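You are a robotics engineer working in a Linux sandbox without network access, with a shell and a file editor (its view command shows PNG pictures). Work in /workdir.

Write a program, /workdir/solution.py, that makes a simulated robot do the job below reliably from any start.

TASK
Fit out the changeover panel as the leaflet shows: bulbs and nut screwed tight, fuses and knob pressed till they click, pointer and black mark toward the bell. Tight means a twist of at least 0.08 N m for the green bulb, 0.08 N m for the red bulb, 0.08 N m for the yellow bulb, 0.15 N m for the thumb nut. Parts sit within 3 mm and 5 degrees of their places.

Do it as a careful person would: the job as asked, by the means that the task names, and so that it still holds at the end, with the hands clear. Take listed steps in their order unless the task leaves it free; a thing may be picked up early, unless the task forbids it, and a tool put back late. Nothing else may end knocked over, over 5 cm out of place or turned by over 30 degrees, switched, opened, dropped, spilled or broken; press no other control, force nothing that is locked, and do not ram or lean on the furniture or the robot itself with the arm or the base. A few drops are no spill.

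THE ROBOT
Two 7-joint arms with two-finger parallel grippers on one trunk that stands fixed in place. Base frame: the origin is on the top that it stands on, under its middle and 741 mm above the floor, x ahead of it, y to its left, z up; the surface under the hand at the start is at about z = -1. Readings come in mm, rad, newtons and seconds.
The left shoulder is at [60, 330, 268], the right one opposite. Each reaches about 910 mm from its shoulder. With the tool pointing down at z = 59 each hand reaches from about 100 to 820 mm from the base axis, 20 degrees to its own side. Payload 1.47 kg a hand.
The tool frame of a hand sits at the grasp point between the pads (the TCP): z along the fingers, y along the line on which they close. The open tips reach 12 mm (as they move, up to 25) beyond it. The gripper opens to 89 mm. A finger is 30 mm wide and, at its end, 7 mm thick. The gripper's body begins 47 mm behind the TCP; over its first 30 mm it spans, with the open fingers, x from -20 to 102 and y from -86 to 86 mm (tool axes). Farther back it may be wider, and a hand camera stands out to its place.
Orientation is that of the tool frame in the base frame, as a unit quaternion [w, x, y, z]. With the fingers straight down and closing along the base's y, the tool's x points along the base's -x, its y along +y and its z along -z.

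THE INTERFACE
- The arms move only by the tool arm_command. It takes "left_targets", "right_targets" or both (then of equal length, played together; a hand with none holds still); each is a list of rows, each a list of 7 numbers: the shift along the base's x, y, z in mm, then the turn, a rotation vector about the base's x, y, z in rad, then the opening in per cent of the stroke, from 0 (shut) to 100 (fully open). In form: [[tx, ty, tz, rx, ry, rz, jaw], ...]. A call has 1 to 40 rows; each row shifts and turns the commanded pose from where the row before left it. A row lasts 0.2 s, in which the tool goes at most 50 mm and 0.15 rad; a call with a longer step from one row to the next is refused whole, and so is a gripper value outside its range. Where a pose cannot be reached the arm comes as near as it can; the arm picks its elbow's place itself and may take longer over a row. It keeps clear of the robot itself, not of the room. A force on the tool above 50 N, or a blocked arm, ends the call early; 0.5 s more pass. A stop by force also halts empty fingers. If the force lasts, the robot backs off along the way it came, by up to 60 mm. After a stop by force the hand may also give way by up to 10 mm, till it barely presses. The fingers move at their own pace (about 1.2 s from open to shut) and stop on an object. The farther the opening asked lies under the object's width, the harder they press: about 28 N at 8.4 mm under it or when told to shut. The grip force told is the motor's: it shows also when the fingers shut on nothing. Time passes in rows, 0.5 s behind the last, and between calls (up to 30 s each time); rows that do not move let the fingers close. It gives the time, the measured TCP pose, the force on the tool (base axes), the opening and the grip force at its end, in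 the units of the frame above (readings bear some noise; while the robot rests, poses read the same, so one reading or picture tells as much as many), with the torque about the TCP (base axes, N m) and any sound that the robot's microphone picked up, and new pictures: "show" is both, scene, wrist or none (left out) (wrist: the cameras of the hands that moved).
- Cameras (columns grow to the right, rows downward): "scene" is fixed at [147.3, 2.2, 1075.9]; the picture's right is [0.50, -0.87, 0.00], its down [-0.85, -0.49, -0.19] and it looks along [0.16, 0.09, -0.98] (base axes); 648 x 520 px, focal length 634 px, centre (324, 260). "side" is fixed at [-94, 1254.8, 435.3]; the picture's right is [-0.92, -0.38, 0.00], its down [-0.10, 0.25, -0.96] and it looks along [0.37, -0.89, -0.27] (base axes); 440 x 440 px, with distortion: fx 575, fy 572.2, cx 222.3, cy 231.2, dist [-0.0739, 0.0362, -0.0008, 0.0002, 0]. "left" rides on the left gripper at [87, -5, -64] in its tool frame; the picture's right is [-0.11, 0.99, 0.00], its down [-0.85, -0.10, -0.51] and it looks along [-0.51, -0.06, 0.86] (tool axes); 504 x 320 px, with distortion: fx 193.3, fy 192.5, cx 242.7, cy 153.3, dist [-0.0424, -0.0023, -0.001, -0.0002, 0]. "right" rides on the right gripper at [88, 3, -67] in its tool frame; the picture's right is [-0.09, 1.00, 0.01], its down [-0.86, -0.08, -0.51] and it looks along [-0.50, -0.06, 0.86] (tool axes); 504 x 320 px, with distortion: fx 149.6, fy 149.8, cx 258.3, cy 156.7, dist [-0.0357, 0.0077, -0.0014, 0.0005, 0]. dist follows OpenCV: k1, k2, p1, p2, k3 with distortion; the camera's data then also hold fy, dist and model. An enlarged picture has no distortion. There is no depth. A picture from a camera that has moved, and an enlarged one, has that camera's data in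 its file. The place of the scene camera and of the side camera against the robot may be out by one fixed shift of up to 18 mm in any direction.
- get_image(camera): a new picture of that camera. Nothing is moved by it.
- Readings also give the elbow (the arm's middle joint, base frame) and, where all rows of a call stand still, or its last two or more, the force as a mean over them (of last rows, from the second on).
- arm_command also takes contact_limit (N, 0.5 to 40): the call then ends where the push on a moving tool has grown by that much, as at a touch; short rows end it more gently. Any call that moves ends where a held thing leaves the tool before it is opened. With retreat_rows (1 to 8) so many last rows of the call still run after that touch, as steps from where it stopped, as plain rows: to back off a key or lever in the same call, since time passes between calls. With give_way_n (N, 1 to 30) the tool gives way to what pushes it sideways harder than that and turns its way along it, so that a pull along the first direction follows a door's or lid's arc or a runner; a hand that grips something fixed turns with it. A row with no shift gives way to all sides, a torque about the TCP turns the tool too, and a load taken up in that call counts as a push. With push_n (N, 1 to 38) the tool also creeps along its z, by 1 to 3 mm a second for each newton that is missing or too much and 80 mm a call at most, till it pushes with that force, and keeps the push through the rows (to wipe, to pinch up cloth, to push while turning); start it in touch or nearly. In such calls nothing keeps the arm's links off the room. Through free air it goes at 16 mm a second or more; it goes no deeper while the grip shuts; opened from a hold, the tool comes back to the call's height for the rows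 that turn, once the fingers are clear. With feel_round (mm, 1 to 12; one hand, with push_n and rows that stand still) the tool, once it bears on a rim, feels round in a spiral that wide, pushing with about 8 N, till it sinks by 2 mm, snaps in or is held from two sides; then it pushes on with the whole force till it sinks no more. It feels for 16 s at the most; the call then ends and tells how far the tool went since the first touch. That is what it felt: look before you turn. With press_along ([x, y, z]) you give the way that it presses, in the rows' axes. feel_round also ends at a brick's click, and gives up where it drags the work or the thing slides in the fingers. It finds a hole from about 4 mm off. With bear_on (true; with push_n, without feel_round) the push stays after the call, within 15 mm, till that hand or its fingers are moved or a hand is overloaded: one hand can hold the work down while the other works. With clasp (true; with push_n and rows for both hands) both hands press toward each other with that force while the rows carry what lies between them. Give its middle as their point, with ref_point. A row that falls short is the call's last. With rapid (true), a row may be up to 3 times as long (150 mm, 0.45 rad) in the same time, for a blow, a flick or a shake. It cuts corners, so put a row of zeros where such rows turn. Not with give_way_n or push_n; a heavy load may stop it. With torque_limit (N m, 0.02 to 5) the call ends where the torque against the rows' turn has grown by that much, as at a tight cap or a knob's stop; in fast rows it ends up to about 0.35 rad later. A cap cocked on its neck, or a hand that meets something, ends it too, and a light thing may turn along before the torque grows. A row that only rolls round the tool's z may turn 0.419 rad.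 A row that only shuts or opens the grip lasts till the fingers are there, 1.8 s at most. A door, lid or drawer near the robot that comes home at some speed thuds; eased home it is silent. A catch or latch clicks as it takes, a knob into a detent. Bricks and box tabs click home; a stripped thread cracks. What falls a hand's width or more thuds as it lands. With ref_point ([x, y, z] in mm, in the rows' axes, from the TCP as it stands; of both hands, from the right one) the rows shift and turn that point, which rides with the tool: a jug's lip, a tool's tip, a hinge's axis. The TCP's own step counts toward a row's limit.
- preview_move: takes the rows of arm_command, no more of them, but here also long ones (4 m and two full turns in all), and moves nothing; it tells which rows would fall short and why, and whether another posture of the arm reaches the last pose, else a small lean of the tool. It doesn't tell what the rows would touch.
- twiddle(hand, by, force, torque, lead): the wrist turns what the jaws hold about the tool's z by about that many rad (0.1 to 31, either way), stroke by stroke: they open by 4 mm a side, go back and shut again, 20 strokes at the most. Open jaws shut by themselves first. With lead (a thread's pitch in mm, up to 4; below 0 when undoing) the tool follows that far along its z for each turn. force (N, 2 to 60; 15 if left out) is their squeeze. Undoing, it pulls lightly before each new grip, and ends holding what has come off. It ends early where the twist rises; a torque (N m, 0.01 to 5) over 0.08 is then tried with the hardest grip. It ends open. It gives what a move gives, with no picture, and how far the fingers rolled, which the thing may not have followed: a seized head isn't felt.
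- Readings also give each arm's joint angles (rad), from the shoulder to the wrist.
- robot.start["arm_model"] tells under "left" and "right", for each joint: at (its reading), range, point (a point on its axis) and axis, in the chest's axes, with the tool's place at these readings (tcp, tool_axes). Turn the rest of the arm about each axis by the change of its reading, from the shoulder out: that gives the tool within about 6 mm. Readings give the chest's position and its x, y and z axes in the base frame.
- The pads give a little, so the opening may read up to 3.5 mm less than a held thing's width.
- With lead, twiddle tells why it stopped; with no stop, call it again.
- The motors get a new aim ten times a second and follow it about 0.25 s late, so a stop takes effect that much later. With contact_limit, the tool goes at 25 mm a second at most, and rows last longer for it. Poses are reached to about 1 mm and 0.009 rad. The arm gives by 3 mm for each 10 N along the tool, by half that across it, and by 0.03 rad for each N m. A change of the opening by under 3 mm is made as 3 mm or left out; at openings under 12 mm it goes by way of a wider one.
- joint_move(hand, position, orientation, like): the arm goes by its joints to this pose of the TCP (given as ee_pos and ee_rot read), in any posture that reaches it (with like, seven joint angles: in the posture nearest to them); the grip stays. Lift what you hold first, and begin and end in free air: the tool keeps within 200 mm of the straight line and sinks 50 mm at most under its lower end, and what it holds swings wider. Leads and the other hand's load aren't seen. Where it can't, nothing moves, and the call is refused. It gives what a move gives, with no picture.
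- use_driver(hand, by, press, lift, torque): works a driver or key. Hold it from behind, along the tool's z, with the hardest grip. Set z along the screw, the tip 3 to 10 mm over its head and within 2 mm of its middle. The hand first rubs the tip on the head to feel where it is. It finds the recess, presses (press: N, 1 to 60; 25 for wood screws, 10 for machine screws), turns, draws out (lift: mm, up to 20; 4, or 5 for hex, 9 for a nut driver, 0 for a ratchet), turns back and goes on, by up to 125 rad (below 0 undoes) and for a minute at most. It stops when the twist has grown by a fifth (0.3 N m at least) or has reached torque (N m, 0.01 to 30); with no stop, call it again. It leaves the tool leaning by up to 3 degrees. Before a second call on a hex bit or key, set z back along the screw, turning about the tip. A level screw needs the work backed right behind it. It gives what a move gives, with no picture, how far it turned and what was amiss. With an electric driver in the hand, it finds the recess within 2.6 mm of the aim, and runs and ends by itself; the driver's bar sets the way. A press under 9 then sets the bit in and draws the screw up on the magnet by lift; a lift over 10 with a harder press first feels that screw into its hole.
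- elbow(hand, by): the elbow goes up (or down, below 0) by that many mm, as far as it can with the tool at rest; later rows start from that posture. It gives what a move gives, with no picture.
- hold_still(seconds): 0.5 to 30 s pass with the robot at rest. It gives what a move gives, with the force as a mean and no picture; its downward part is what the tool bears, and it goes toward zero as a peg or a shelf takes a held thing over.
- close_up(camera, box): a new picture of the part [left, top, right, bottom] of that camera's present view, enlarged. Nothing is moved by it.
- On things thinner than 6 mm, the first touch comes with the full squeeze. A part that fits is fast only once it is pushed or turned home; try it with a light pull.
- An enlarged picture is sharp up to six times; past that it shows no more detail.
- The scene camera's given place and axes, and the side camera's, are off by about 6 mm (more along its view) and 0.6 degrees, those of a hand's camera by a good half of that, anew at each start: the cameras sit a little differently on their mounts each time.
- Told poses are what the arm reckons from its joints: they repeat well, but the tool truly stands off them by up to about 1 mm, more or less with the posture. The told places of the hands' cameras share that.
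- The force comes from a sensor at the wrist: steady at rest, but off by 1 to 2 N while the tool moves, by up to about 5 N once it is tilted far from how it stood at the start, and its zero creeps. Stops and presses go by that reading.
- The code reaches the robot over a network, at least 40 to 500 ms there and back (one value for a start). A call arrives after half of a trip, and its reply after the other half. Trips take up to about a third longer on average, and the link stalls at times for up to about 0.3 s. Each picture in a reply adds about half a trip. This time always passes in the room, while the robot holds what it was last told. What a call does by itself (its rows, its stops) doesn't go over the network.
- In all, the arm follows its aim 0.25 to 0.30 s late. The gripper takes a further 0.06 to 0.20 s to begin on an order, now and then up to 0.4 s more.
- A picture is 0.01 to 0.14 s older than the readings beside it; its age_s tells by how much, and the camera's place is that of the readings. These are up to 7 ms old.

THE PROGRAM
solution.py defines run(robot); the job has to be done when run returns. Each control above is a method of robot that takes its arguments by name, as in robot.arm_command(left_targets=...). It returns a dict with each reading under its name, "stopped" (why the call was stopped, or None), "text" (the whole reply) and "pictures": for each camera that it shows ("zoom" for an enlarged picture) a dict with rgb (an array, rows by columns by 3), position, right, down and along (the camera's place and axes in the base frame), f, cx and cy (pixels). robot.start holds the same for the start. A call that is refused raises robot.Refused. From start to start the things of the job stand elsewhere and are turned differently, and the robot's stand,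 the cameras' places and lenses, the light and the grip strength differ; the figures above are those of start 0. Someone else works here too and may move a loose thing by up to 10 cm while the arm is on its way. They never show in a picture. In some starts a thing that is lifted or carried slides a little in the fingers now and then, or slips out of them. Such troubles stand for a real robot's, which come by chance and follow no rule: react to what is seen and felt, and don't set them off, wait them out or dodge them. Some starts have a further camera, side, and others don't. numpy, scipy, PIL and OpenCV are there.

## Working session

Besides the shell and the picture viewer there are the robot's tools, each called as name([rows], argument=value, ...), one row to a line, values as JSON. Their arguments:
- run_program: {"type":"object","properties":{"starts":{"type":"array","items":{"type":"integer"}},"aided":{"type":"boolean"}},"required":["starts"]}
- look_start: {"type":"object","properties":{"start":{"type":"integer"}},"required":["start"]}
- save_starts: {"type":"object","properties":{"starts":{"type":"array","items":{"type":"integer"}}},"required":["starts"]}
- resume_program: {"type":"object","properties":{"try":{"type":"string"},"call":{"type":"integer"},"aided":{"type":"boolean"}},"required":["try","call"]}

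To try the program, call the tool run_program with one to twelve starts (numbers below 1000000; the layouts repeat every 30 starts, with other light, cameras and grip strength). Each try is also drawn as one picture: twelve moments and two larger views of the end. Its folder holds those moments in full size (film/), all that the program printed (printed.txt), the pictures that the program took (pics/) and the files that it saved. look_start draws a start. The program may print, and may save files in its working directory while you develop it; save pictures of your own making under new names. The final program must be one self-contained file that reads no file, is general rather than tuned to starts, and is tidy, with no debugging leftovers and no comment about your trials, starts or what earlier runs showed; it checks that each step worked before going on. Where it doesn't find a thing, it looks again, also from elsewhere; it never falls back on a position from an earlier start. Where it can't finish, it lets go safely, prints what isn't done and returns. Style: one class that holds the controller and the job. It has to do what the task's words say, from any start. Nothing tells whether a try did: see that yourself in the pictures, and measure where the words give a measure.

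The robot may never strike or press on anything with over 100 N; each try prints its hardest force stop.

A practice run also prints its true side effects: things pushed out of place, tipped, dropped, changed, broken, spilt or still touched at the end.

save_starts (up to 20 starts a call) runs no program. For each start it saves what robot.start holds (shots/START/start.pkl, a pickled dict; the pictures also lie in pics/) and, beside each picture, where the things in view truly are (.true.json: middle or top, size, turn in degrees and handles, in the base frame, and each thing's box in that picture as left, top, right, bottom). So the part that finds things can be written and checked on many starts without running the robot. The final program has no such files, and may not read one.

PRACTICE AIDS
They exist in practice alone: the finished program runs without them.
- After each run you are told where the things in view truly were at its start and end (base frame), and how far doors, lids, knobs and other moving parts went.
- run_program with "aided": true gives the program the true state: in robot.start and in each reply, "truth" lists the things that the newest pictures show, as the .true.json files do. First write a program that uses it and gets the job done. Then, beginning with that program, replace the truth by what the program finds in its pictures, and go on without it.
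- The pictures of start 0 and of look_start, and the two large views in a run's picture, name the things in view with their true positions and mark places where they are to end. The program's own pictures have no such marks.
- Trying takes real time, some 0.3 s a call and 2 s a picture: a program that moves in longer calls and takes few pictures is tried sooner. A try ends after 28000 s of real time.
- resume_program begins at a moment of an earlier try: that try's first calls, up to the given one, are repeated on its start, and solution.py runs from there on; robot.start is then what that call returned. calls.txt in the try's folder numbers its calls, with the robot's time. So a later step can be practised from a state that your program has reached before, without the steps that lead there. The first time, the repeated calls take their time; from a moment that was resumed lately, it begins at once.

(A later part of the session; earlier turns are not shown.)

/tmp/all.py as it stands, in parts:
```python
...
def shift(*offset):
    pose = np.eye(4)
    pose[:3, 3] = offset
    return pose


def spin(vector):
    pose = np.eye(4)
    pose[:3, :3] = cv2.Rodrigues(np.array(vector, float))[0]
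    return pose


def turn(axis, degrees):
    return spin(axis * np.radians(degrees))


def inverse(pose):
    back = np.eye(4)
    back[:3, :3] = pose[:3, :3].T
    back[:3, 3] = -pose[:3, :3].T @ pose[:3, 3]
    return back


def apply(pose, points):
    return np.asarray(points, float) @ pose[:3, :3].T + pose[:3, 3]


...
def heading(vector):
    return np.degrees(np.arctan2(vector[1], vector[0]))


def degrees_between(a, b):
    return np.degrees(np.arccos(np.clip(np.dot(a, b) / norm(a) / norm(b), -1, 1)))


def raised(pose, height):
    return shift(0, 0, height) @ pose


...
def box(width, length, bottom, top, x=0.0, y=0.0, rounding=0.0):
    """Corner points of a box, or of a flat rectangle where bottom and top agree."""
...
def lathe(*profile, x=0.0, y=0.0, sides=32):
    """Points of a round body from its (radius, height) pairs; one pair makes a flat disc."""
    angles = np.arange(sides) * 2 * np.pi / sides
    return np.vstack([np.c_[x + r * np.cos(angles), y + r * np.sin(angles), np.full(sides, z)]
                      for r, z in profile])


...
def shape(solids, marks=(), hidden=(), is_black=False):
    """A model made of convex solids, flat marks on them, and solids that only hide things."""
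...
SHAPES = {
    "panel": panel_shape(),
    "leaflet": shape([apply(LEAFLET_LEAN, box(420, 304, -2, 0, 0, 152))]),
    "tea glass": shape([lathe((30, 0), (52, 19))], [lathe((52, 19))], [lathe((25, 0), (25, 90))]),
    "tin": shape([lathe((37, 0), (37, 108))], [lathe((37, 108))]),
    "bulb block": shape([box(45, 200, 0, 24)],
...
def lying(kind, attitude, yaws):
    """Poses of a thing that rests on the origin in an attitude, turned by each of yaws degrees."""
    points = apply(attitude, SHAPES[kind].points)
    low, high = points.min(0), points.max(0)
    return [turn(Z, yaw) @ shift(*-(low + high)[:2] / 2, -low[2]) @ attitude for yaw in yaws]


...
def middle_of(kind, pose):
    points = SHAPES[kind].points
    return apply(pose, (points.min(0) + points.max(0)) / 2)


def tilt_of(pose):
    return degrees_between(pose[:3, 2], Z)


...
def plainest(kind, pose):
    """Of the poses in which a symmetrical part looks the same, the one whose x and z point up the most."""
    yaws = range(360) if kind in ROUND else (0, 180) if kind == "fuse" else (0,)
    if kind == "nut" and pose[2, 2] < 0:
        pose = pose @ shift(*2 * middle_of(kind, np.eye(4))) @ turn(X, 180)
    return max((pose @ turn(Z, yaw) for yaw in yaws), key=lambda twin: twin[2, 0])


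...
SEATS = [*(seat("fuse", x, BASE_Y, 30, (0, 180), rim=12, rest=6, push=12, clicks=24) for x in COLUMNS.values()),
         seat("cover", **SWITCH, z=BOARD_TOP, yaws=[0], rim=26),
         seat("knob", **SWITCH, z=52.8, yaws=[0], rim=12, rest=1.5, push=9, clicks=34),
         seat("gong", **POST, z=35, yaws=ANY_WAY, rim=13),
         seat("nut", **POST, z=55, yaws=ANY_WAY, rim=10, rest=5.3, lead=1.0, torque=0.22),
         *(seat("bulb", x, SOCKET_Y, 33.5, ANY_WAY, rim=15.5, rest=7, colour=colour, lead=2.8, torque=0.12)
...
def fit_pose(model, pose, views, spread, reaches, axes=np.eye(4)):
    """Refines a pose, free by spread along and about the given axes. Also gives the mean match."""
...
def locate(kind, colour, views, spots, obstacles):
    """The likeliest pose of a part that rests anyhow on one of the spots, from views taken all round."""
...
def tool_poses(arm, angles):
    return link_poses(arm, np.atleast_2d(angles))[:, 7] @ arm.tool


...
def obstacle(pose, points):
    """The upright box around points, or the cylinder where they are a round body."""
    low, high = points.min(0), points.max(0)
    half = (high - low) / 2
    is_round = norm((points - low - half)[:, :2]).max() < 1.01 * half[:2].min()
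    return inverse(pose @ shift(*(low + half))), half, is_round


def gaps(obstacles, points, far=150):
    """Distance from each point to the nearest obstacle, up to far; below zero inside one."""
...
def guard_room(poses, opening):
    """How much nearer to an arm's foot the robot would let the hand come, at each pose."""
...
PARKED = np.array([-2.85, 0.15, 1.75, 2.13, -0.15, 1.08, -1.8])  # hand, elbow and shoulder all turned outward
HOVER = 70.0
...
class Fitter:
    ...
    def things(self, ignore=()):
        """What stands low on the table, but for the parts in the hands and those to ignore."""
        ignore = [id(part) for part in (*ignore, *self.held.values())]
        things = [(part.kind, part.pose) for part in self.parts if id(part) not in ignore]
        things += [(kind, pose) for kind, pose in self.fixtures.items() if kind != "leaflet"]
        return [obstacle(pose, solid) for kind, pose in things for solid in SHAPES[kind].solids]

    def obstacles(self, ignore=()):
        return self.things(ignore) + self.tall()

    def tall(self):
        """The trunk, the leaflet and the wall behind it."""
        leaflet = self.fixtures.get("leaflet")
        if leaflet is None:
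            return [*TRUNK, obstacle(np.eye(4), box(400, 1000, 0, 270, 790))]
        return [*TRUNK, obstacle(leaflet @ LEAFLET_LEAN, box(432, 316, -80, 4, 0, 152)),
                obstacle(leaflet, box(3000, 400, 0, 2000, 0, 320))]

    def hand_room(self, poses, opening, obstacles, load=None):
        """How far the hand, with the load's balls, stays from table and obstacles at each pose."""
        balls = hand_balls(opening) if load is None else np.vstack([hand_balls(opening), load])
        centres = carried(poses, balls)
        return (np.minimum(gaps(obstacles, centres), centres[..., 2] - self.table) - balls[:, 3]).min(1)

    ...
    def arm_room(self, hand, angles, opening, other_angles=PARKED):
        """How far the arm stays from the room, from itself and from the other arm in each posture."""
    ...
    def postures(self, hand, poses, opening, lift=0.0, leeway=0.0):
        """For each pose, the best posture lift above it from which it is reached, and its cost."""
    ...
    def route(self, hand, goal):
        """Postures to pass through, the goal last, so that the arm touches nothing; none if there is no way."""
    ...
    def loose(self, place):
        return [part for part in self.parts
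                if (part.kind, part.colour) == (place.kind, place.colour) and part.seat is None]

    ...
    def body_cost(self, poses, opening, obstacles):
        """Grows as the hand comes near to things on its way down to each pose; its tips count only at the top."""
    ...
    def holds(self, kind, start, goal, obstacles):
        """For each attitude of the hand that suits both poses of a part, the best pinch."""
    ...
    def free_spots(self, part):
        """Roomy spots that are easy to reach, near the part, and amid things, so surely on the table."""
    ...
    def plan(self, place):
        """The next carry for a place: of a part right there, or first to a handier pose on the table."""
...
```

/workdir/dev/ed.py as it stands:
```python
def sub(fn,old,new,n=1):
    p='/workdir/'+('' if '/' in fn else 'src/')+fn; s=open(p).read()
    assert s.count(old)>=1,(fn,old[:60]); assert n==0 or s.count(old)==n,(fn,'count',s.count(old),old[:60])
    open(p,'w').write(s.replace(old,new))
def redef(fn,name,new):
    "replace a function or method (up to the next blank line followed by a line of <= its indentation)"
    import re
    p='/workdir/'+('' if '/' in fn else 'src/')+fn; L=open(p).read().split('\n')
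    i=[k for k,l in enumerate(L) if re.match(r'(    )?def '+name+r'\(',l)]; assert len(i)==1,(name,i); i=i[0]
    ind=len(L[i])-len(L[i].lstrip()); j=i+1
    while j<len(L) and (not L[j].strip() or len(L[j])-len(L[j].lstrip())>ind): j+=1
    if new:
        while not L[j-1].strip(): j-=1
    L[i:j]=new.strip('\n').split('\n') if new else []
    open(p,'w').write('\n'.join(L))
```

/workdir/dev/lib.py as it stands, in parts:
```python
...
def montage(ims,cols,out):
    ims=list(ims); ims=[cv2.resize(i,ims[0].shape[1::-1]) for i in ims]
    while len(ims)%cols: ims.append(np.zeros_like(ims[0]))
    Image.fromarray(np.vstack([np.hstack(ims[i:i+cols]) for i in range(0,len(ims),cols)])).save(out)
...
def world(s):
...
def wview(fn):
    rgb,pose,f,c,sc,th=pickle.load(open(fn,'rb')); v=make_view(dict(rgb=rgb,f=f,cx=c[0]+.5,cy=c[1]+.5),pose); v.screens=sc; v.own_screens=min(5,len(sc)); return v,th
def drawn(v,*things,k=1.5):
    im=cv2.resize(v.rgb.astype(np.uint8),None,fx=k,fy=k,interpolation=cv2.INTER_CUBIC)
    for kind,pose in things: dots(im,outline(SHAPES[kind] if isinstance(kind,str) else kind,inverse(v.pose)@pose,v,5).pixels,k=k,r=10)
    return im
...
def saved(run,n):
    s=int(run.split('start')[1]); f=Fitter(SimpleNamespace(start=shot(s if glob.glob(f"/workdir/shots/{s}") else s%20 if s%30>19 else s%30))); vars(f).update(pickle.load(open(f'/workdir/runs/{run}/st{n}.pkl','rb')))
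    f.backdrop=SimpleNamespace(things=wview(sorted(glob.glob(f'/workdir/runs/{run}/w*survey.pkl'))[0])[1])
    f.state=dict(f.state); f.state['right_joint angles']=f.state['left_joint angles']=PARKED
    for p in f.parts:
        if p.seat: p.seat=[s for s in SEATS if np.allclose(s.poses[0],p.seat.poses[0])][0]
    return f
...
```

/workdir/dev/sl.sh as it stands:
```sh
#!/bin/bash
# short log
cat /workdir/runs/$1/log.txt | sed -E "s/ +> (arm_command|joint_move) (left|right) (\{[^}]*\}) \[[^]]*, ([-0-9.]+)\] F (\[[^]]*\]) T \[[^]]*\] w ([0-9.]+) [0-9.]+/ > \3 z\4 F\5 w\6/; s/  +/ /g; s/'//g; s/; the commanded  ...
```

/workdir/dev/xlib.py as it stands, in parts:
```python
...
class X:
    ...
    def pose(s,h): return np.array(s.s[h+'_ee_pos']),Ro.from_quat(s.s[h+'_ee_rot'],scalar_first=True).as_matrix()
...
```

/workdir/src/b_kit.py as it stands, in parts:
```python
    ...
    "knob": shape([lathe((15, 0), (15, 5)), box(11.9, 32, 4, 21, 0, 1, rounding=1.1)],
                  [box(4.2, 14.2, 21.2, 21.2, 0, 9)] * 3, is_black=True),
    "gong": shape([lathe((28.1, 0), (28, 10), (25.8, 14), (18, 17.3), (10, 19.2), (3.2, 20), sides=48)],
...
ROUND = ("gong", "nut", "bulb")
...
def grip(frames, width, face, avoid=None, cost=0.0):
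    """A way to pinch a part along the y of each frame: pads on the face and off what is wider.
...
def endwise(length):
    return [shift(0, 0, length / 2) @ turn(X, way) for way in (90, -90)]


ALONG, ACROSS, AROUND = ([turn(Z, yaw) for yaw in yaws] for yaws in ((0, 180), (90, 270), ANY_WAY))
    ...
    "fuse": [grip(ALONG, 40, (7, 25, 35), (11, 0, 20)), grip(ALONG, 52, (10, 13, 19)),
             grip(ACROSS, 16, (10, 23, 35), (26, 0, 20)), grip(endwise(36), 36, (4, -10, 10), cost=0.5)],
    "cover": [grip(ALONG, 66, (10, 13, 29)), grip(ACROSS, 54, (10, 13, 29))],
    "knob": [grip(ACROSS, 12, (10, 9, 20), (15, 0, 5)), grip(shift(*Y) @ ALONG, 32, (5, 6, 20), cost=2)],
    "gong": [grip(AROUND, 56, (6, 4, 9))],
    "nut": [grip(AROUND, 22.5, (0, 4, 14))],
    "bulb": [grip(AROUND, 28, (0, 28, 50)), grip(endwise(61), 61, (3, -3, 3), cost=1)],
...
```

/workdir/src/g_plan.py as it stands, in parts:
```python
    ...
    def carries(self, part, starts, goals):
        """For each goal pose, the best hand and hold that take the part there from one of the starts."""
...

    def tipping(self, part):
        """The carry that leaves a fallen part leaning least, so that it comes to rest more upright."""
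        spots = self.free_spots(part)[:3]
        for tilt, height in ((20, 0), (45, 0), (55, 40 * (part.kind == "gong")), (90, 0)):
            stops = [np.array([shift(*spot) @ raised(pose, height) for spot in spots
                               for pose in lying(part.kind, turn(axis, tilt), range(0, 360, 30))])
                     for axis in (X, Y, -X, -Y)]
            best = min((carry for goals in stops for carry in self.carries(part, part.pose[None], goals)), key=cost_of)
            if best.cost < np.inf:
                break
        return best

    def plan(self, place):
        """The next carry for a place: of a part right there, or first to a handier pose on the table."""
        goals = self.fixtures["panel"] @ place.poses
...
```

View /tmp/a.png

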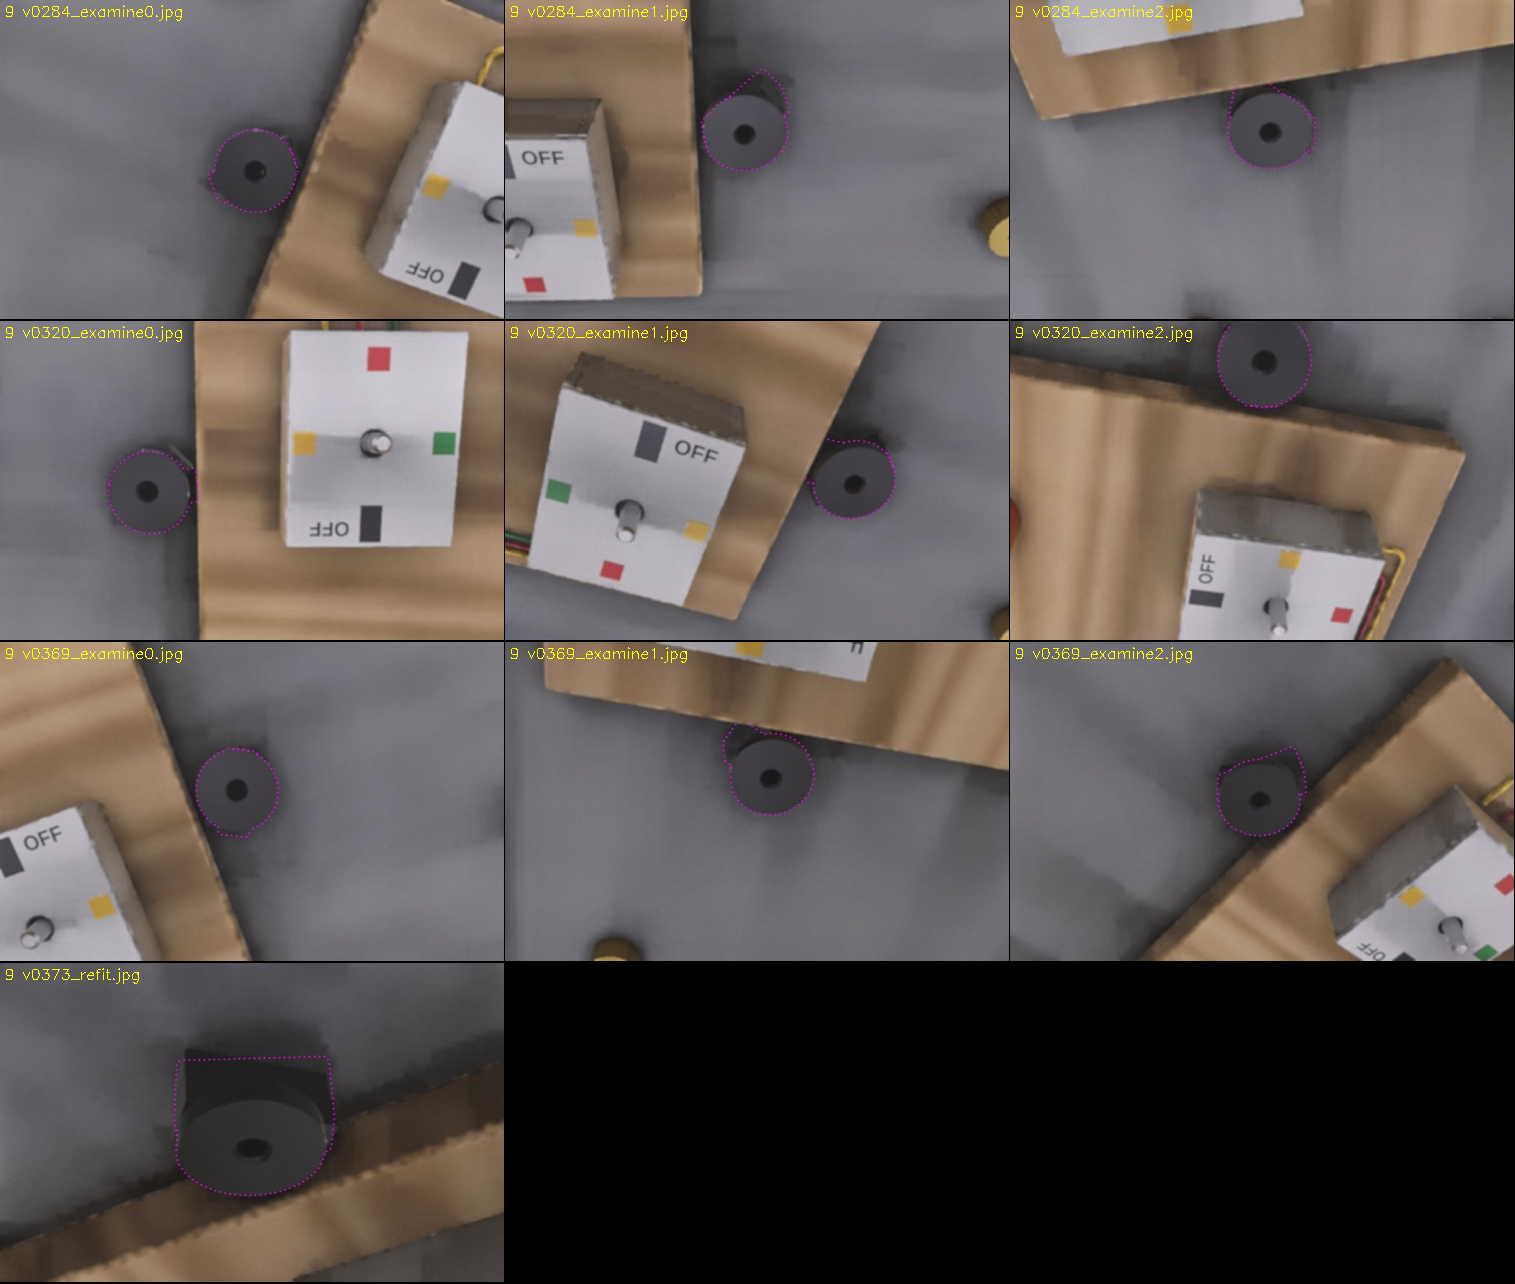

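```bash
cd /workdir
cat > dev/fallen.py <<'E'
exec(open('/workdir/dev/lib.py').read())
def LOG(*a): pass
COM={'fuse':(0,0,19),'cover':(0,0,19),'knob':(0,0.6,9),'gong':(0,0,13),'nut':(0,0,7),'bulb':(0,0,33)}
def settle(kind,pose,floor):
    "quasi-static topple on a flat floor"
    P=SHAPES[kind].points-COM[kind]; R=pose[:3,:3].copy(); c=apply(pose,COM[kind]); rng=np.random.default_rng(0)
    D=[spin(0.02*np.array([np.cos(a),np.sin(a),0]))[:3,:3] for a in np.arange(48)*np.pi/24]; D+=[spin(0.003*np.array([np.cos(a),np.sin(a),0]))[:3,:3] for a in np.arange(96)*np.pi/48]; D=np.array(D)
    for _ in range(2000):
        h=-(P@R[2]).min(); H=-((D@R)[:,2]@P.T).min(1)
        if H.min()>h-1e-4: break
        R=D[H.argmin()]@R
    out=np.eye(4); out[:3,:3]=R; out[:3,3]=np.r_[c[:2],floor-(P@R[2]).min()]-R@COM[kind]; return out
def dense(kind):
    out=[]
    for s in SHAPES[kind].solids:
        h=ConvexHull(s); w=np.random.default_rng(0).dirichlet([.5]*3,(len(h.simplices),1+300//len(h.simplices))); out+= [s,np.einsum('fkj,fji->fki',w,s[h.simplices]).reshape(-1,3)]
    return np.vstack(out)
def cases(s):
    rng=np.random.default_rng(s); f=world(s%20 if s%50<20 else 30+s%20)
    for k,pl in enumerate(SEATS):
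        part=f.loose(pl)[0]; a=part.pose[:3,3].copy(); b=(f.fixtures['panel']@pl.poses[0])[:3,3]; ob=f.obstacles([part]); Dn=dense(pl.kind)
        if k>=2:
            def ok(p,fl):
                loc=np.abs(apply(inverse(f.fixtures['panel']),apply(p,COM[pl.kind])))
                return gaps(ob,apply(p,Dn)+[0,0,.3]).min()>0.1 and (fl==0 or (loc[0]<160 and loc[1]<105))
            R=np.eye(4); R[:3,:3]=Rotation.random(random_state=rng.integers(1e9)).as_matrix(); S=settle(pl.kind,R,f.table)
            for _ in range(500):
                xy=(b+rng.uniform()**1.5*(a-b))[:2]+rng.normal(size=2)*45; fl=rng.choice([0,22]); p=shift(*xy,fl)@turn(Z,rng.uniform(0,360))@S
                if ok(p,fl): break
            an=rng.uniform(0,6.28)
            for _ in range(int(rng.uniform(0,90))):
                q=shift(np.cos(an),np.sin(an),0)@p
                if not ok(q,fl): break
                p=q
            part.pose=plainest(pl.kind,p); yield k,f,pl,part
        part.seat=pl; part.pose=f.fixtures['panel']@pl.poses[0]
def chain(f,pl,part):
    out=[]
    for k in range(7):
        try: p=f.plan(pl)
        except RuntimeError: return False,out+['NONE']
        if p.cost==np.inf: return False,out+['NONE']
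        out.append(f"{p.hand[0]}{p.cost:.1f} w{p.hold.width:.0f}/{p.hold.opening:.0f} t{tilt_of(p.goal):.0f}")
        if p.is_last: return True,out
        part.pose=plainest(pl.kind,settle(pl.kind,p.goal,f.table)); out[-1]+=f">{tilt_of(part.pose):.0f}"
    return False,out
if __name__=='__main__':
  for a in sys.argv[1:]:
    s,*only=map(int,a.split(':'))
    for k,f,pl,part in cases(s):
        if only and k not in only: continue
        t=time.time(); loc=inverse(f.fixtures['panel'])@part.pose; d=f"{s}:{k} {pl.kind} {middle_of(pl.kind,loc).round().astype(int)} up{loc[2,:3].round(1)}"
        ok,out=chain(f,pl,part); print('ok  ' if ok else 'FAIL',d,' | '.join(out),f'{time.time()-t:.0f}s',flush=True)
E
export OMP_NUM_THREADS=1; (timeout 560 python3 dev/fallen.py $(seq 0 9) > /tmp/f1.txt & timeout 560 python3 dev/fallen.py $(seq 10 19) > /tmp/f2.txt; wait); cat /tmp/f1.txt /tmp/f2.txt | wc -l; grep -h FAIL /tmp/f1.txt /tmp/f2.txt | cut -c1-200
```

```text
54
FAIL 0:2 fuse [-158    5   33] up[ 1.   0.  -0.2] l4.9 w36/54 t90>101 | l3.5 w52/70 t90>101 | l3.5 w52/70 t90>101 | l3.5 w52/70 t90>101 | l3.5 w52/70 t90>101 | l3.5 w52/70 t90>101 | l3.5 w52/70 t90>10
FAIL 0:5 gong [63 59 32] up[ 0.  0. -1.] l1.9 w56/74 t90>180 | l1.8 w56/74 t90>180 | l1.8 w56/74 t90>180 | l1.8 w56/74 t90>180 | l1.8 w56/74 t90>180 | l1.8 w56/74 t90>180 | l1.8 w56/74 t90>180 120s
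FAIL 1:2 fuse [-180  176   11] up[ 1.  -0.  -0.2] r3.9 w52/70 t90>101 | l3.7 w52/70 t90>101 | l3.6 w52/70 t90>101 | l3.6 w52/70 t90>101 | l3.6 w52/70 t90>101 | l3.6 w52/70 t90>101 | l3.6 w52/70 t90>10
FAIL 1:4 knob [ 161 -180   10] up[ 0.9  0.  -0.5] l3.2 w32/50 t90>121 | l3.0 w32/50 t90>121 | l3.0 w32/50 t90>121 | l3.0 w32/50 t90>121 | l3.0 w32/50 t90>121 | l3.0 w32/50 t90>121 | l3.0 w32/50 t90>12
FAIL 1:5 gong [212  65  10] up[ 0.  0. -1.] r1.8 w56/74 t90>180 | r1.8 w56/74 t90>180 | r1.8 w56/74 t90>180 | r1.8 w56/74 t90>180 | r1.8 w56/74 t90>180 | r1.8 w56/74 t90>180 | r1.8 w56/74 t90>180 91s
FAIL 2:2 fuse [-22   3  33] up[ 1.  -0.  -0.2] r4.7 w52/62 t90>101 | r3.5 w52/70 t90>101 | r3.5 w52/70 t90>101 | r3.5 w52/70 t90>101 | r3.5 w52/70 t90>101 | r3.5 w52/70 t90>101 | r3.5 w52/70 t90>101 3
FAIL 3:2 fuse [ -68 -185   19] up[ 0.4 -0.  -0.9] r4.6 w52/70 t90>101 | l3.3 w52/70 t90>101 | l3.2 w52/70 t90>101 | l3.2 w52/70 t90>101 | l3.2 w52/70 t90>101 | l3.2 w52/70 t90>101 | l3.2 w52/70 t90>10
FAIL 10:2 fuse [-159   37   40] up[ 0.  0. -1.] r5.5 w52/70 t90>101 | r4.0 w52/70 t90>101 | r4.0 w52/70 t90>101 | r4.0 w52/70 t90>101 | r4.0 w52/70 t90>101 | r4.0 w52/70 t90>101 | r4.0 w52/70 t90>101 
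FAIL 10:5 gong [ 53 152  10] up[ 0. -0. -1.] r3.4 w56/61 t90>180 | r1.8 w56/74 t90>180 | r1.8 w56/74 t90>180 | r1.8 w56/74 t90>180 | r1.8 w56/74 t90>180 | r1.8 w56/74 t90>180 | r1.8 w56/74 t90>180 92s
FAIL 11:2 fuse [-192   49   24] up[ 0.   0.9 -0.4] NONE 4s
FAIL 11:5 gong [  48 -286   10] up[ 0. -0. -1.] r2.9 w56/74 t90>180 | r1.8 w56/74 t90>180 | r1.8 w56/74 t90>180 | r1.8 w56/74 t90>180 | r1.8 w56/74 t90>180 | r1.8 w56/74 t90>180 | r1.8 w56/74 t90>180 
FAIL 11:6 nut [113 -96  33] up[ 1. -0.  0.] NONE 23s
FAIL 12:2 fuse [-472  -71   18] up[ 0. -0. -1.] l2.6 w52/70 t90>101 | r3.7 w52/70 t90>101 | r3.6 w52/70 t90>101 | r3.6 w52/70 t90>101 | r3.6 w52/70 t90>101 | r3.6 w52/70 t90>101 | r3.6 w52/70 t90>101 
FAIL 12:5 gong [331  46  10] up[ 0. -0. -1.] r1.8 w56/74 t90>180 | r1.8 w56/74 t90>180 | r1.8 w56/74 t90>180 | r1.8 w56/74 t90>180 | r1.8 w56/74 t90>180 | r1.8 w56/74 t90>180 | r1.8 w56/74 t90>180 99s
FAIL 13:2 fuse [-161    3   33] up[ 1.   0.  -0.2] l4.1 w52/70 t90>101 | r3.5 w52/70 t90>101 | r3.5 w52/70 t90>101 | r3.5 w52/70 t90>101 | r3.5 w52/70 t90>101 | r3.5 w52/70 t90>101 | r3.5 w52/70 t90>1
```

```bash
cd /workdir && sed -i "s/'fuse':(0,0,19)/'fuse':(0,0,17)/" dev/fallen.py && grep -h "^ok" /tmp/f1.txt /tmp/f2.txt | grep -v bulb | cut -c1-170; cat > /tmp/g.py <<'E'
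__name__='x'; exec(open('/workdir/dev/fallen.py').read())
for k,f,pl,part in cases(1):
    if k not in (4,5): continue
    spots=f.free_spots(part)[:3]; ob=f.obstacles([part])
    for tilt,height in ((20,0),(45,0),(55,40*(pl.kind=='gong'))):
        for ax in (X,Y,-X,-Y):
            goals=np.array([shift(*spot) @ raised(pose, height) for spot in spots for pose in lying(part.kind, turn(ax, tilt), range(0, 360, 30))])
            H=f.holds(part.kind,part.pose,goals[0],ob)
            if H: print(pl.kind,tilt,ax,len(H),[ (round(degrees_between((part.pose@h.pose)[:3,2],-Z)),round(degrees_between((goals[0]@h.pose)[:3,2],-Z)),f.body_cost((part.pose@h.pose)[None],h.opening,ob).round(1).item(),f.body_cost(goals@h.pose,h.opening,ob).min().round(1).item()) for h in H][:8])
E
python3 /tmp/g.py
```

```text
ok   0:3 cover [383 -46  15] up[ 0. -0.  1.] l0.5 w54/72 t0 1s
ok   0:4 knob [277 -46  10] up[ 0.9  0.  -0.5] l3.4 w32/50 t45>0 | l0.5 w12/30 t0 5s
ok   0:6 nut [236  87   7] up[ 0. -0.  1.] l0.7 w22/40 t0 4s
ok   1:3 cover [163  43  49] up[ 1.  0. -0.] r2.8 w66/84 t0>0 | r0.8 w66/84 t0 8s
ok   1:6 nut [290   1   7] up[ 0. -0.  1.] r0.8 w22/40 t0 3s
ok   2:3 cover [161  31  49] up[-1. -0.  0.] l2.4 w66/84 t0>0 | l0.5 w66/84 t0 9s
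ok   2:4 knob [219 -84  10] up[-0.9 -0.  -0.5] l4.3 w32/50 t45>0 | l0.5 w12/30 t0 5s
ok   2:5 gong [ 323 -134   10] up[ 0. -0.  1.] l1.2 w56/74 t0 10s
ok   2:6 nut [207  13   7] up[0. 0. 1.] l0.7 w22/40 t0 4s
ok   3:3 cover [380  59  15] up[-0. -0.  1.] l0.6 w66/84 t0 2s
ok   3:4 knob [79 29 32] up[ 0.9 -0.  -0.5] l4.4 w32/50 t45>0 | l0.6 w12/30 t0 8s
ok   10:3 cover [240  -6  15] up[-0.  0. -1.] r2.5 w66/84 t90>90 | r3.4 w66/84 t0>0 | r1.1 w54/72 t0 13s
ok   10:4 knob [ 308 -177   10] up[ 0.9 -0.  -0.5] r4.1 w32/50 t90>121 | r3.5 w32/50 t45>0 | r1.4 w12/30 t0 9s
ok   10:6 nut [139  89  29] up[0. 0. 1.] r1.1 w22/40 t0 11s
ok   11:3 cover [305   1  15] up[-0. -0.  1.] r0.7 w66/84 t0 1s
ok   11:4 knob [321 -51  11] up[-0.  0.  1.] r0.7 w12/30 t0 1s
ok   12:3 cover [229  25  27] up[ 1. -0.  0.] r2.7 w66/84 t0>0 | l0.6 w54/72 t0 7s
ok   12:4 knob [184 107  16] up[ 0.  1. -0.] r3.4 w12/22 t0>0 | l0.5 w12/30 t0 5s
ok   12:6 nut [372 156  11] up[ 1. -0.  0.] r1.2 w22/40 t20>0 | r0.8 w22/40 t0 18s
ok   13:3 cover [223 221  15] up[-0. -0. -1.] r2.4 w66/84 t90>90 | r2.6 w66/84 t0>0 | r0.6 w66/84 t0 13s
ok   13:4 knob [278 -66  11] up[ 0.4  0.  -0.9] r3.9 w32/50 t90>121 | r3.7 w32/50 t45>0 | r0.7 w12/30 t0 9s
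knob 20 [-0. -1. -0.] 14 [(36, 65, 0.0, inf), (41, 60, 0.1, inf), (46, 55, 0.2, inf), (51, 50, 0.7, inf), (56, 45, inf, inf), (61, 40, inf, inf), (66, 35, inf, 0.2), (66, 35, inf, 0.0)]
knob 45 [-0. -1. -0.] 24 [(11, 65, 0.0, inf), (16, 60, 0.0, inf), (21, 55, 0.0, inf), (26, 50, 0.0, inf), (31, 45, 0.0, inf), (36, 40, 0.0, inf), (41, 35, 0.1, 0.2), (46, 30, 0.2, 0.1)]
knob 55 [-0. -1. -0.] 28 [(1, 65, 0.0, inf), (6, 60, 0.0, inf), (11, 55, 0.0, inf), (16, 50, 0.0, inf), (21, 45, 0.0, inf), (26, 40, 0.0, inf), (31, 35, 0.0, 0.2), (36, 30, 0.0, 0.0)]
gong 55 [1. 0. 0.] 8 [(60, 65, 0.4, inf), (65, 62, inf, inf), (65, 60, inf, inf), (65, 62, inf, inf), (65, 62, inf, 0.0), (65, 60, inf, 0.0), (65, 62, inf, 0.0), (60, 65, inf, 0.0)]
gong 55 [0. 1. 0.] 8 [(60, 65, inf, inf), (65, 60, inf, inf), (65, 62, inf, inf), (65, 62, inf, inf), (65, 62, inf, 0.0), (65, 60, inf, 0.0), (65, 62, inf, 0.0), (60, 65, inf, 0.0)]
gong 55 [-1. -0. -0.] 8 [(60, 65, inf, inf), (65, 62, inf, inf), (65, 60, inf, inf), (65, 62, inf, inf), (65, 62, inf, 0.0), (65, 60, inf, 0.0), (65, 62, inf, 0.0), (60, 65, inf, 0.0)]
gong 55 [-0. -1. -0.] 8 [(60, 65, 0.4, inf), (65, 62, inf, inf), (65, 60, inf, inf), (65, 62, inf, inf), (65, 60, inf, 0.0), (65, 62, inf, 0.0), (65, 62, inf, 0.0), (60, 65, inf, 0.0)]
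```

```bash
cd /workdir && cat > /tmp/ed4.py <<'E'
exec(open('/workdir/dev/ed.py').read())
sub('b_kit.py','''             grip(ACROSS, 16, (10, 23, 35), (26, 0, 20)), grip(endwise(36), 36, (4, -10, 10), cost=0.5)],''',
'''             grip(ACROSS, 16, (10, 23, 35), (26, 0, 20)), grip(ACROSS, 22, (16, 13, 19), cost=1),
             grip(endwise(36), 36, (4, -10, 10), cost=0.5)],''')
sub('b_kit.py','''    "knob": [grip(ACROSS, 12, (10, 9, 20), (15, 0, 5)), grip(shift(*Y) @ ALONG, 32, (5, 6, 20), cost=2)],''',
'''    "knob": [grip(ACROSS, 12, (10, 9, 20), (15, 0, 5)), grip(shift(*Y) @ ALONG, 32, (5, 6, 20), cost=2),
             grip([frame for frame in AROUND if abs(frame[0, 1]) > 0.7], 30, (3, 1, 4), cost=2)],''')
sub('b_kit.py','''    "nut": [grip(AROUND, 22.5, (0, 4, 14))],''','''    "nut": [grip(AROUND, 22.5, (0, 4, 14)), grip(endwise(14), 14, (7, -7, 7), cost=1)],''')
sub('b_kit.py','''[box(4.2, 14.2, 21.2, 21.2, 0, 9)] * 3, is_black=True)''','''[box(4.2, 14.2, 21.2, 21.2, 0, 9), lathe((3.8, 0))] * 3, is_black=True)''')
redef('g_plan.py','tipping','''
    def tipping(self, part):
        """The carry that leaves a fallen part leaning least, so that it comes to rest more upright."""
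        spots = self.free_spots(part)[:3]
        for tilt, height in ((20, 0), (45, 0), (55, 0), *[(55, 35), (55, 50)] * (part.kind == "gong"), (90, 0)):
            stops = [np.array([shift(*spot) @ raised(pose, height) for spot in spots
                               for pose in lying(part.kind, turn(axis, tilt), range(0, 360, 30))])
                     for axis in (-Y, X, Y, -X)[:1 if part.kind in ROUND else 4]]
            best = min((carry for goals in stops for carry in self.carries(part, part.pose[None], goals)),
                       key=lambda carry: carry.cost + self.chance.uniform(0, 1))
            if best.cost < np.inf:
                break
        return best
''')
E
python3 /tmp/ed4.py; cat > /tmp/k.py <<'E'
exec(open('dev/lib.py').read())
f=saved('036_start9',259); ims=[]
for n in (284,320,343,369,397,420,576):
    V=[wview(f'runs/036_start9/w{n:04d}_examine{k}.pkl')[0] for k in range(3)]
    p=locate('knob',None,V,[np.array([305,-225,f.table])],f.obstacles(f.loose(SEATS[4])))
    print(n,round(p.worth,2),middle_of('knob',p.pose),round(tilt_of(p.pose)),round(heading(p.pose[:,0])))
    if n in (284,369): ims+=[drawn(v,('knob',p.pose),k=1) for v in V]
montage(ims,3,'/tmp/a.png')
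E
python3 /tmp/k.py
```

```text
located [(np.float64(0.65), 179), (np.float64(0.63), 179), (np.float64(0.62), 179), (np.float64(0.62), 178), (np.float64(0.62), 179), (np.float64(0.62), 178), (np.float64(0.61), 180), (np.float64(0.6), 178)]
284 0.65 [ 308.55 -220.32    5.64] 179 -138
located [(np.float64(0.63), 179), (np.float64(0.63), 179), (np.float64(0.63), 180), (np.float64(0.62), 180), (np.float64(0.62), 177), (np.float64(0.62), 180), (np.float64(0.62), 179), (np.float64(0.62), 179)]
320 0.63 [ 308.98 -220.14    5.62] 179 -169
located [(np.float64(0.67), 179), (np.float64(0.65), 179), (np.float64(0.64), 179), (np.float64(0.63), 179), (np.float64(0.63), 180), (np.float64(0.63), 179), (np.float64(0.62), 180), (np.float64(0.62), 179)]
343 0.67 [ 308.65 -220.49    6.14] 179 -138
located [(np.float64(0.65), 179), (np.float64(0.64), 179), (np.float64(0.63), 180), (np.float64(0.63), 180), (np.float64(0.63), 178), (np.float64(0.63), 179), (np.float64(0.63), 179), (np.float64(0.62), 179)]
369 0.65 [ 308.85 -220.67    6.02] 179 -137
located [(np.float64(0.64), 180), (np.float64(0.64), 179), (np.float64(0.64), 179), (np.float64(0.63), 180), (np.float64(0.62), 180), (np.float64(0.62), 179), (np.float64(0.61), 179), (np.float64(0.6), 180)]
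397 0.64 [ 309.3  -220.37    5.6 ] 180 175
located [(np.float64(0.65), 180), (np.float64(0.64), 179), (np.float64(0.63), 179), (np.float64(0.63), 180), (np.float64(0.62), 180), (np.float64(0.61), 179), (np.float64(0.61), 179), (np.float64(0.61), 179)]
420 0.65 [ 309.23 -220.21    5.71] 180 -168
located [(np.float64(0.6), 179), (np.float64(0.59), 179), (np.float64(0.58), 178), (np.float64(0.58), 178), (np.float64(0.57), 178), (np.float64(0.57), 179), (np.float64(0.57), 179), (np.float64(0.57), 178)]
576 0.6 [ 308.99 -220.14    5.83] 179 -154
```

View /tmp/a.png

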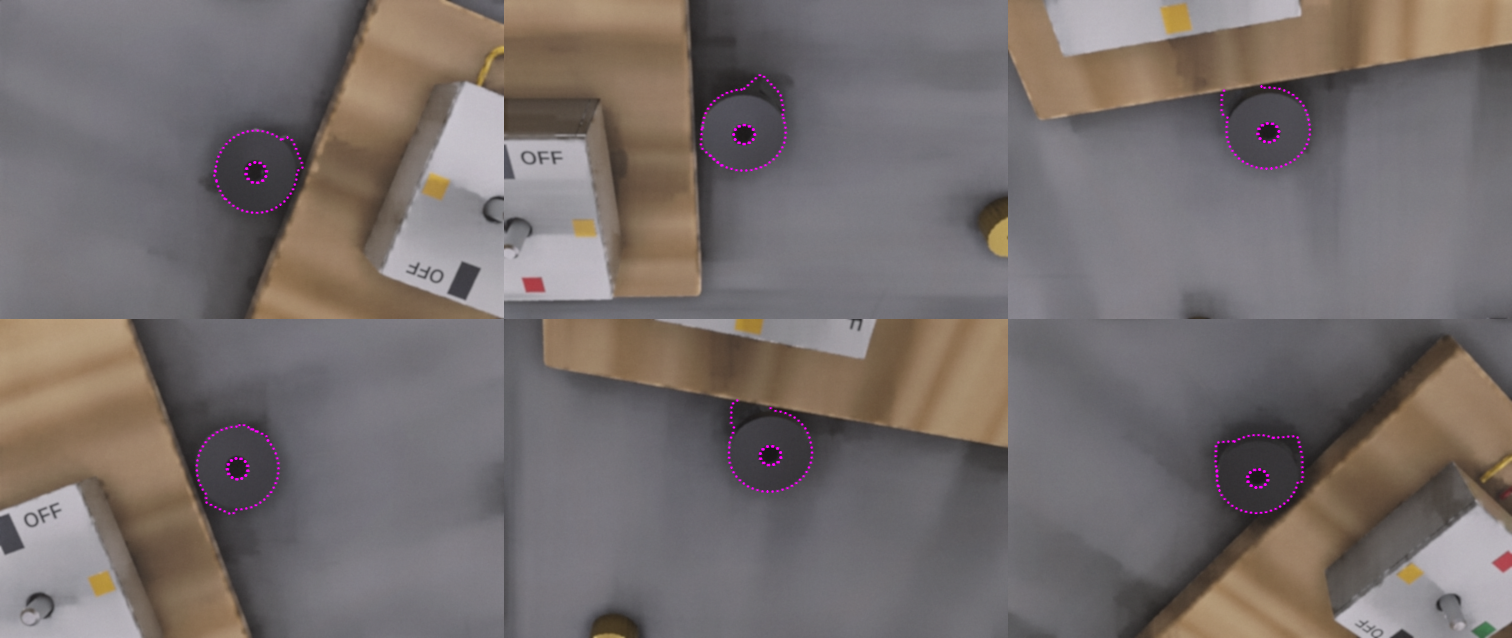

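```bash
cd /workdir && cat > /tmp/k.py <<'E'
exec(open('dev/lib.py').read())
def LOG(*a): pass
f=saved('036_start9',259); ims=[]
P=shift(308.7,-220.4,f.table)@lying('knob',turn(X,180),[-138])[0]
for r in (2.8,3.1,3.4,3.7,4.0):
    S=shape(SHAPES['knob'].solids,[box(4.2, 14.2, 21.2, 21.2, 0, 9), lathe((r, 0))] * 3, is_black=True); H=shape([],[lathe((r,0))]*3)
    out=[]
    for n in (284,320,343,369,397,420,576):
        V=[wview(f'runs/036_start9/w{n:04d}_examine{k}.pkl')[0] for k in range(3)]
        p,m=fit_pose(S,P,V,[3,3,3,.1,.1,.1],(2,1.5,1,.7)); out.append((m,fit_pose(H,p,V,[.3,.3,.3,0,0,0],(1,.7))[1]))
    print(r,np.mean(out,0))
for n,xy in ((209,(400,-325)),(219,(430,-230)),(231,(475,315)),(243,(330,-306)),(297,(320,-300)),(307,(430,-230))):
    V=[wview(f'runs/036_start9/w{n:04d}_examine{k}.pkl')[0] for k in range(3)]
    p=locate('knob',None,V,[np.array([*xy,f.table])],f.obstacles(f.loose(SEATS[4])))
    print(n,round(p.worth,2),middle_of('knob',p.pose),round(tilt_of(p.pose)))
E
python3 /tmp/k.py; grep -h "located" runs/03[56]*/log.txt | sed -E 's/np.float64//g' | awk '{print $4}' | tr -d '[(),' | sort -n | tr '\n' ' '; grep -h "examined" runs/03[56]*/log.txt | awk '{print $4,$5}' | sort | tr '\n' ';'; grep "found knob" runs/036*/log.txt | awk '{print $1,$6}' | tr '\n' ' '
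```

```text
2.8 [0.49 0.37]
3.1 [0.52 0.54]
3.4 [0.56 0.61]
3.7 [0.62 0.7 ]
4.0 [0.68 0.8 ]
209 0.16 [ 370.8  -364.27    7.5 ] 103
219 0.33 [ 411.9  -218.76   13.55] 91
231 0.53 [456.59 273.05   8.21] 128
243 0.69 [ 330.25 -306.21    5.92] 1
297 0.08 [ 279.04 -342.28   14.4 ] 102
307 0.32 [ 438.86 -222.01   12.03] 102
-0.2 -0.16 -0.1 -0.01 0.0 0.01 0.03 0.07 0.09 0.09 0.11 0.11 0.14 0.15 0.18 0.19 0.2 0.21 0.24 0.25 0.3 0.31 0.32 0.32 0.33 0.33 0.35 0.39 0.41 0.42 0.46 0.49 0.52 0.55 0.56 0.57 0.58 0.59 0.61 0.62 0.62 0.63 0.68 0.69 0.69 0.7 0.71 0.72 0.72 0.73 0.73 0.74 0.74 0.76 0.76 0.78 0.79 0.79 0.8 0.8 0.81 0.82 0.82 0.83 0.84 0.85 0.86 0.87 0.87 0.93 0.93 bulb 0.63;bulb 0.93;cover 0.85;fuse 0.61;fuse 0.69;fuse 0.71;fuse 0.72;fuse 0.74;fuse 0.76;fuse 0.79;fuse 0.80;fuse 0.81;fuse 0.82;fuse 0.82;fuse 0.83;fuse 0.84;fuse 0.86;fuse 0.87;fuse 0.87;gong 0.70;gong 0.73;gong 0.73;gong 0.74;gong 0.93;knob 0.57;knob 0.58;knob 0.59;knob 0.62;knob 0.62;knob 0.68;knob 0.69;knob 0.72;knob 0.76;knob 0.78;knob 0.80;nut 0.79;runs/036_start0/log.txt:[90 1.31 runs/036_start1/log.txt:[85 1.38 runs/036_start12/log.txt:[94 1.54 runs/036_start12/log.txt:[249 1.54 runs/036_start12/log.txt:[362 1.54 runs/036_start18/log.txt:[78 1.27 runs/036_start18/log.txt:[260 1.27 runs/036_start2/log.txt:[94 1.44 runs/036_start3/log.txt:[110 1.46 runs/036_start36/log.txt:[112 1.18 runs/036_start36/log.txt:[166 1.18 runs/036_start36/log.txt:[348 1.18 runs/036_start36/log.txt:[512 1.18 runs/036_start48/log.txt:[98 1.30 runs/036_start6/log.txt:[88 1.17 runs/036_start6/log.txt:[154 1.17 runs/036_start6/log.txt:[318 1.17 runs/036_start6/log.txt:[542 1.17 
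```

```bash
cd /workdir && sed -i 's/for r in (2.8,3.1,3.4,3.7,4.0)/for r in (4.0,4.15,4.3,4.5)/; /^for n,xy/,$d' /tmp/k.py && python3 /tmp/k.py; for s in 12 6 48; do echo == $s; dev/sl.sh 036_start$s 150 | grep -B5 -A0 "SETBACK.*\(no free\|not lie\)" | grep -v SAVED; done; grep -B3 -A1 "no free" runs/036_start12/log.txt | cut -c1-200
```

```text
4.0 [0.68 0.8 ]
4.15 [0.67 0.78]
4.3 [0.63 0.69]
4.5 [0.55 0.52]
== 12
[201 c105] > {push_n: 4} z60.7 F[2.6, -0.8, 3.2] w39.90 []
[203 c106] > {push_n: 2} z60.8 F[1.8, 1.2, -0.1] w39.90 []
[207 c109] inspect fuse 0.82 [-0.44 0.14 -0.01 0.28 1.39 -0.11]
[207 c109] PLAN fuse left True 2.95 40 58 54.93 [ 92.26 206.56 1.51] 89.93 [ 256.52 -154.43 20.55] 0.00
[249 c114] SETBACK fuse the left arm finds no free way there 
--
[249 c123] PLAN fuse left True 3.59 40 58 34.93 [ 92.26 206.56 1.51] 89.93 [ 256.52 -154.43 20.55] 0.00
[284 c135] examined fuse 0.76 [ 76.63 197.85 1.79] 89.21
[284 c135] PLAN fuse left True 3.52 40 58 34.22 [ 92.53 206.49 1.54] 89.21 [ 256.52 -154.43 20.55] 0.00
[328 c146] refit fuse 0.84 [-1.2 0.63 0.05 0.58 -0.39 0.03] 0.86 0.59
[333 c149] refit fuse 0.09 [-0.8 -0.72 0.57 -0.23 -0.11 -0.46] 0.23 14.42
[333 c149] SETBACK fuse it does not lie as it was thought to 
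== 6
[292 c135] > {push_n: 2} z71.5 F[2.8, 2.3, 0.9] w39.90 []
[296 c138] inspect fuse 0.81 [ 0.08 -0.12 0.21 0.26 0.59 0.16]
[296 c138] PLAN fuse right False 3.14 52 70 0.09 [483.87 165.68 4.4 ] 90.09 [525.68 170.95 4.39] 90.00
[309 c142] refit fuse 0.65 [-0.46 -1.15 0.99 0.27 0.39 2.45] 0.88 10.29
[309 c142] SETBACK fuse it does not lie as it was thought to 
--
[500 c238] hold fuse 0.84 [ 0.01 -0.04 -0.01 -0.04 -0.07 -0.01] 36.00
[503 c240] > {contact_limit: 3} z20.3 F[-0.5, -0.1, 0.9] w36.00 [stopped in row 8 (left hand)]
[508 c242] PLAN fuse right True 2.47 40 58 30.00 [140.95 64.32 4.39] 90.00 [ 295.01 -222.82 23.39] 0.00
[526 c250] refit fuse 0.88 [-0.3 -0.21 0.15 0.07 -0.03 -0.26] 0.88 0.02
[530 c253] refit fuse 0.12 [ 0.16 0.18 0.14 0.07 -0.17 0.1 ] 0.18 9.30
[530 c253] SETBACK fuse it does not lie as it was thought to 
== 48
[683 c293] screwed -3.03
[684 c295] inspect nut 0.93 [-0.26 0.09 -0.66 0.07 -0.05 0.29]
[684 c295] PLAN green bulb left False 2.34 28 46 0.01 [516.11 254.51 12.39] 89.99 [530. 270.35 12.38] 90.00
[709 c303] refit bulb 0.05 [-2.25 -0.34 -0.06 -0.01 -0.01 0.74] 0.06 1.33
[709 c303] SETBACK green bulb it does not lie as it was thought to 
[207 c109] PLAN fuse left True 2.95 40 58 54.93 [ 92.26 206.56   1.51] 89.93 [ 256.52 -154.43   20.55] 0.00
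[211 c110] way right [[442, -347, 143], [247, -735, 204]]
[218 c113] way left []
[249 c114] SETBACK fuse the left arm finds no free way there 
[249 c114] SAVED 114
```

```bash
cd /workdir && sed -i 's/lathe((3.8, 0))\] \* 3/lathe((4.05, 0))] * 3/' src/b_kit.py && cat > /tmp/r.py <<'E'
exec(open('dev/lib.py').read())
f=saved('036_start12',114); h='left'; pose=f.failed_at[0]; f.failed_at=[]; f.state['left_grip_width']=58
q=f.postures(h,pose[None],58,HOVER,leeway=4)[0][0]; print(q,pose[:3].round(2))
arm=f.arms[h]; things=[*f.things(), obstacle(shift(0, 0, f.table), box(3000, 3000, -50, 30))]
def rooms(a):
    P=tool_poses(arm,a); return np.c_[P[:,:3,3],f.hand_room(P,58,things),f.hand_room(P,58,f.tall()),guard_room(P,58),f.arm_room(h,a,58)]
print(rooms(np.linspace(PARKED,q,12)).round())
for k in range(3):
    t=time.time(); R=f.route(h,q); print(len(R),time.time()-t)
E
python3 /tmp/r.py
```

```text
[ 0.64 -0.83  1.71  2.54  0.3   1.44  2.3 ] [[  0.51   0.48   0.72  50.9 ]
 [  0.27  -0.88   0.39 184.16]
 [  0.82  -0.    -0.57  19.01]]
[[247. 735. 204. 100. 100. 321.  43.]
 [348. 640. 182. 100. 100. 294.  43.]
 [407. 525. 162. 100. 100. 277.  43.]
 [424. 408. 145.  97. 100. 255.  43.]
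 [406. 301. 129.  81. 100. 233.  43.]
 [359. 214. 117.  62.  92. 216.  43.]
 [295. 151. 107.  47.  77. 184.  43.]
 [224. 115.  99.  39.  69. 155.  43.]
 [154. 102.  94.  31.  17. 131.  17.]
 [ 91. 109.  90.  29. -27. 113. -68.]
 [ 39. 129.  89.  33. -40.  89. -40.]
 [  1. 157.  89.  44.  31.  62.  30.]]
0 42.5618622303009
0 45.16230893135071
0 41.538586139678955
```

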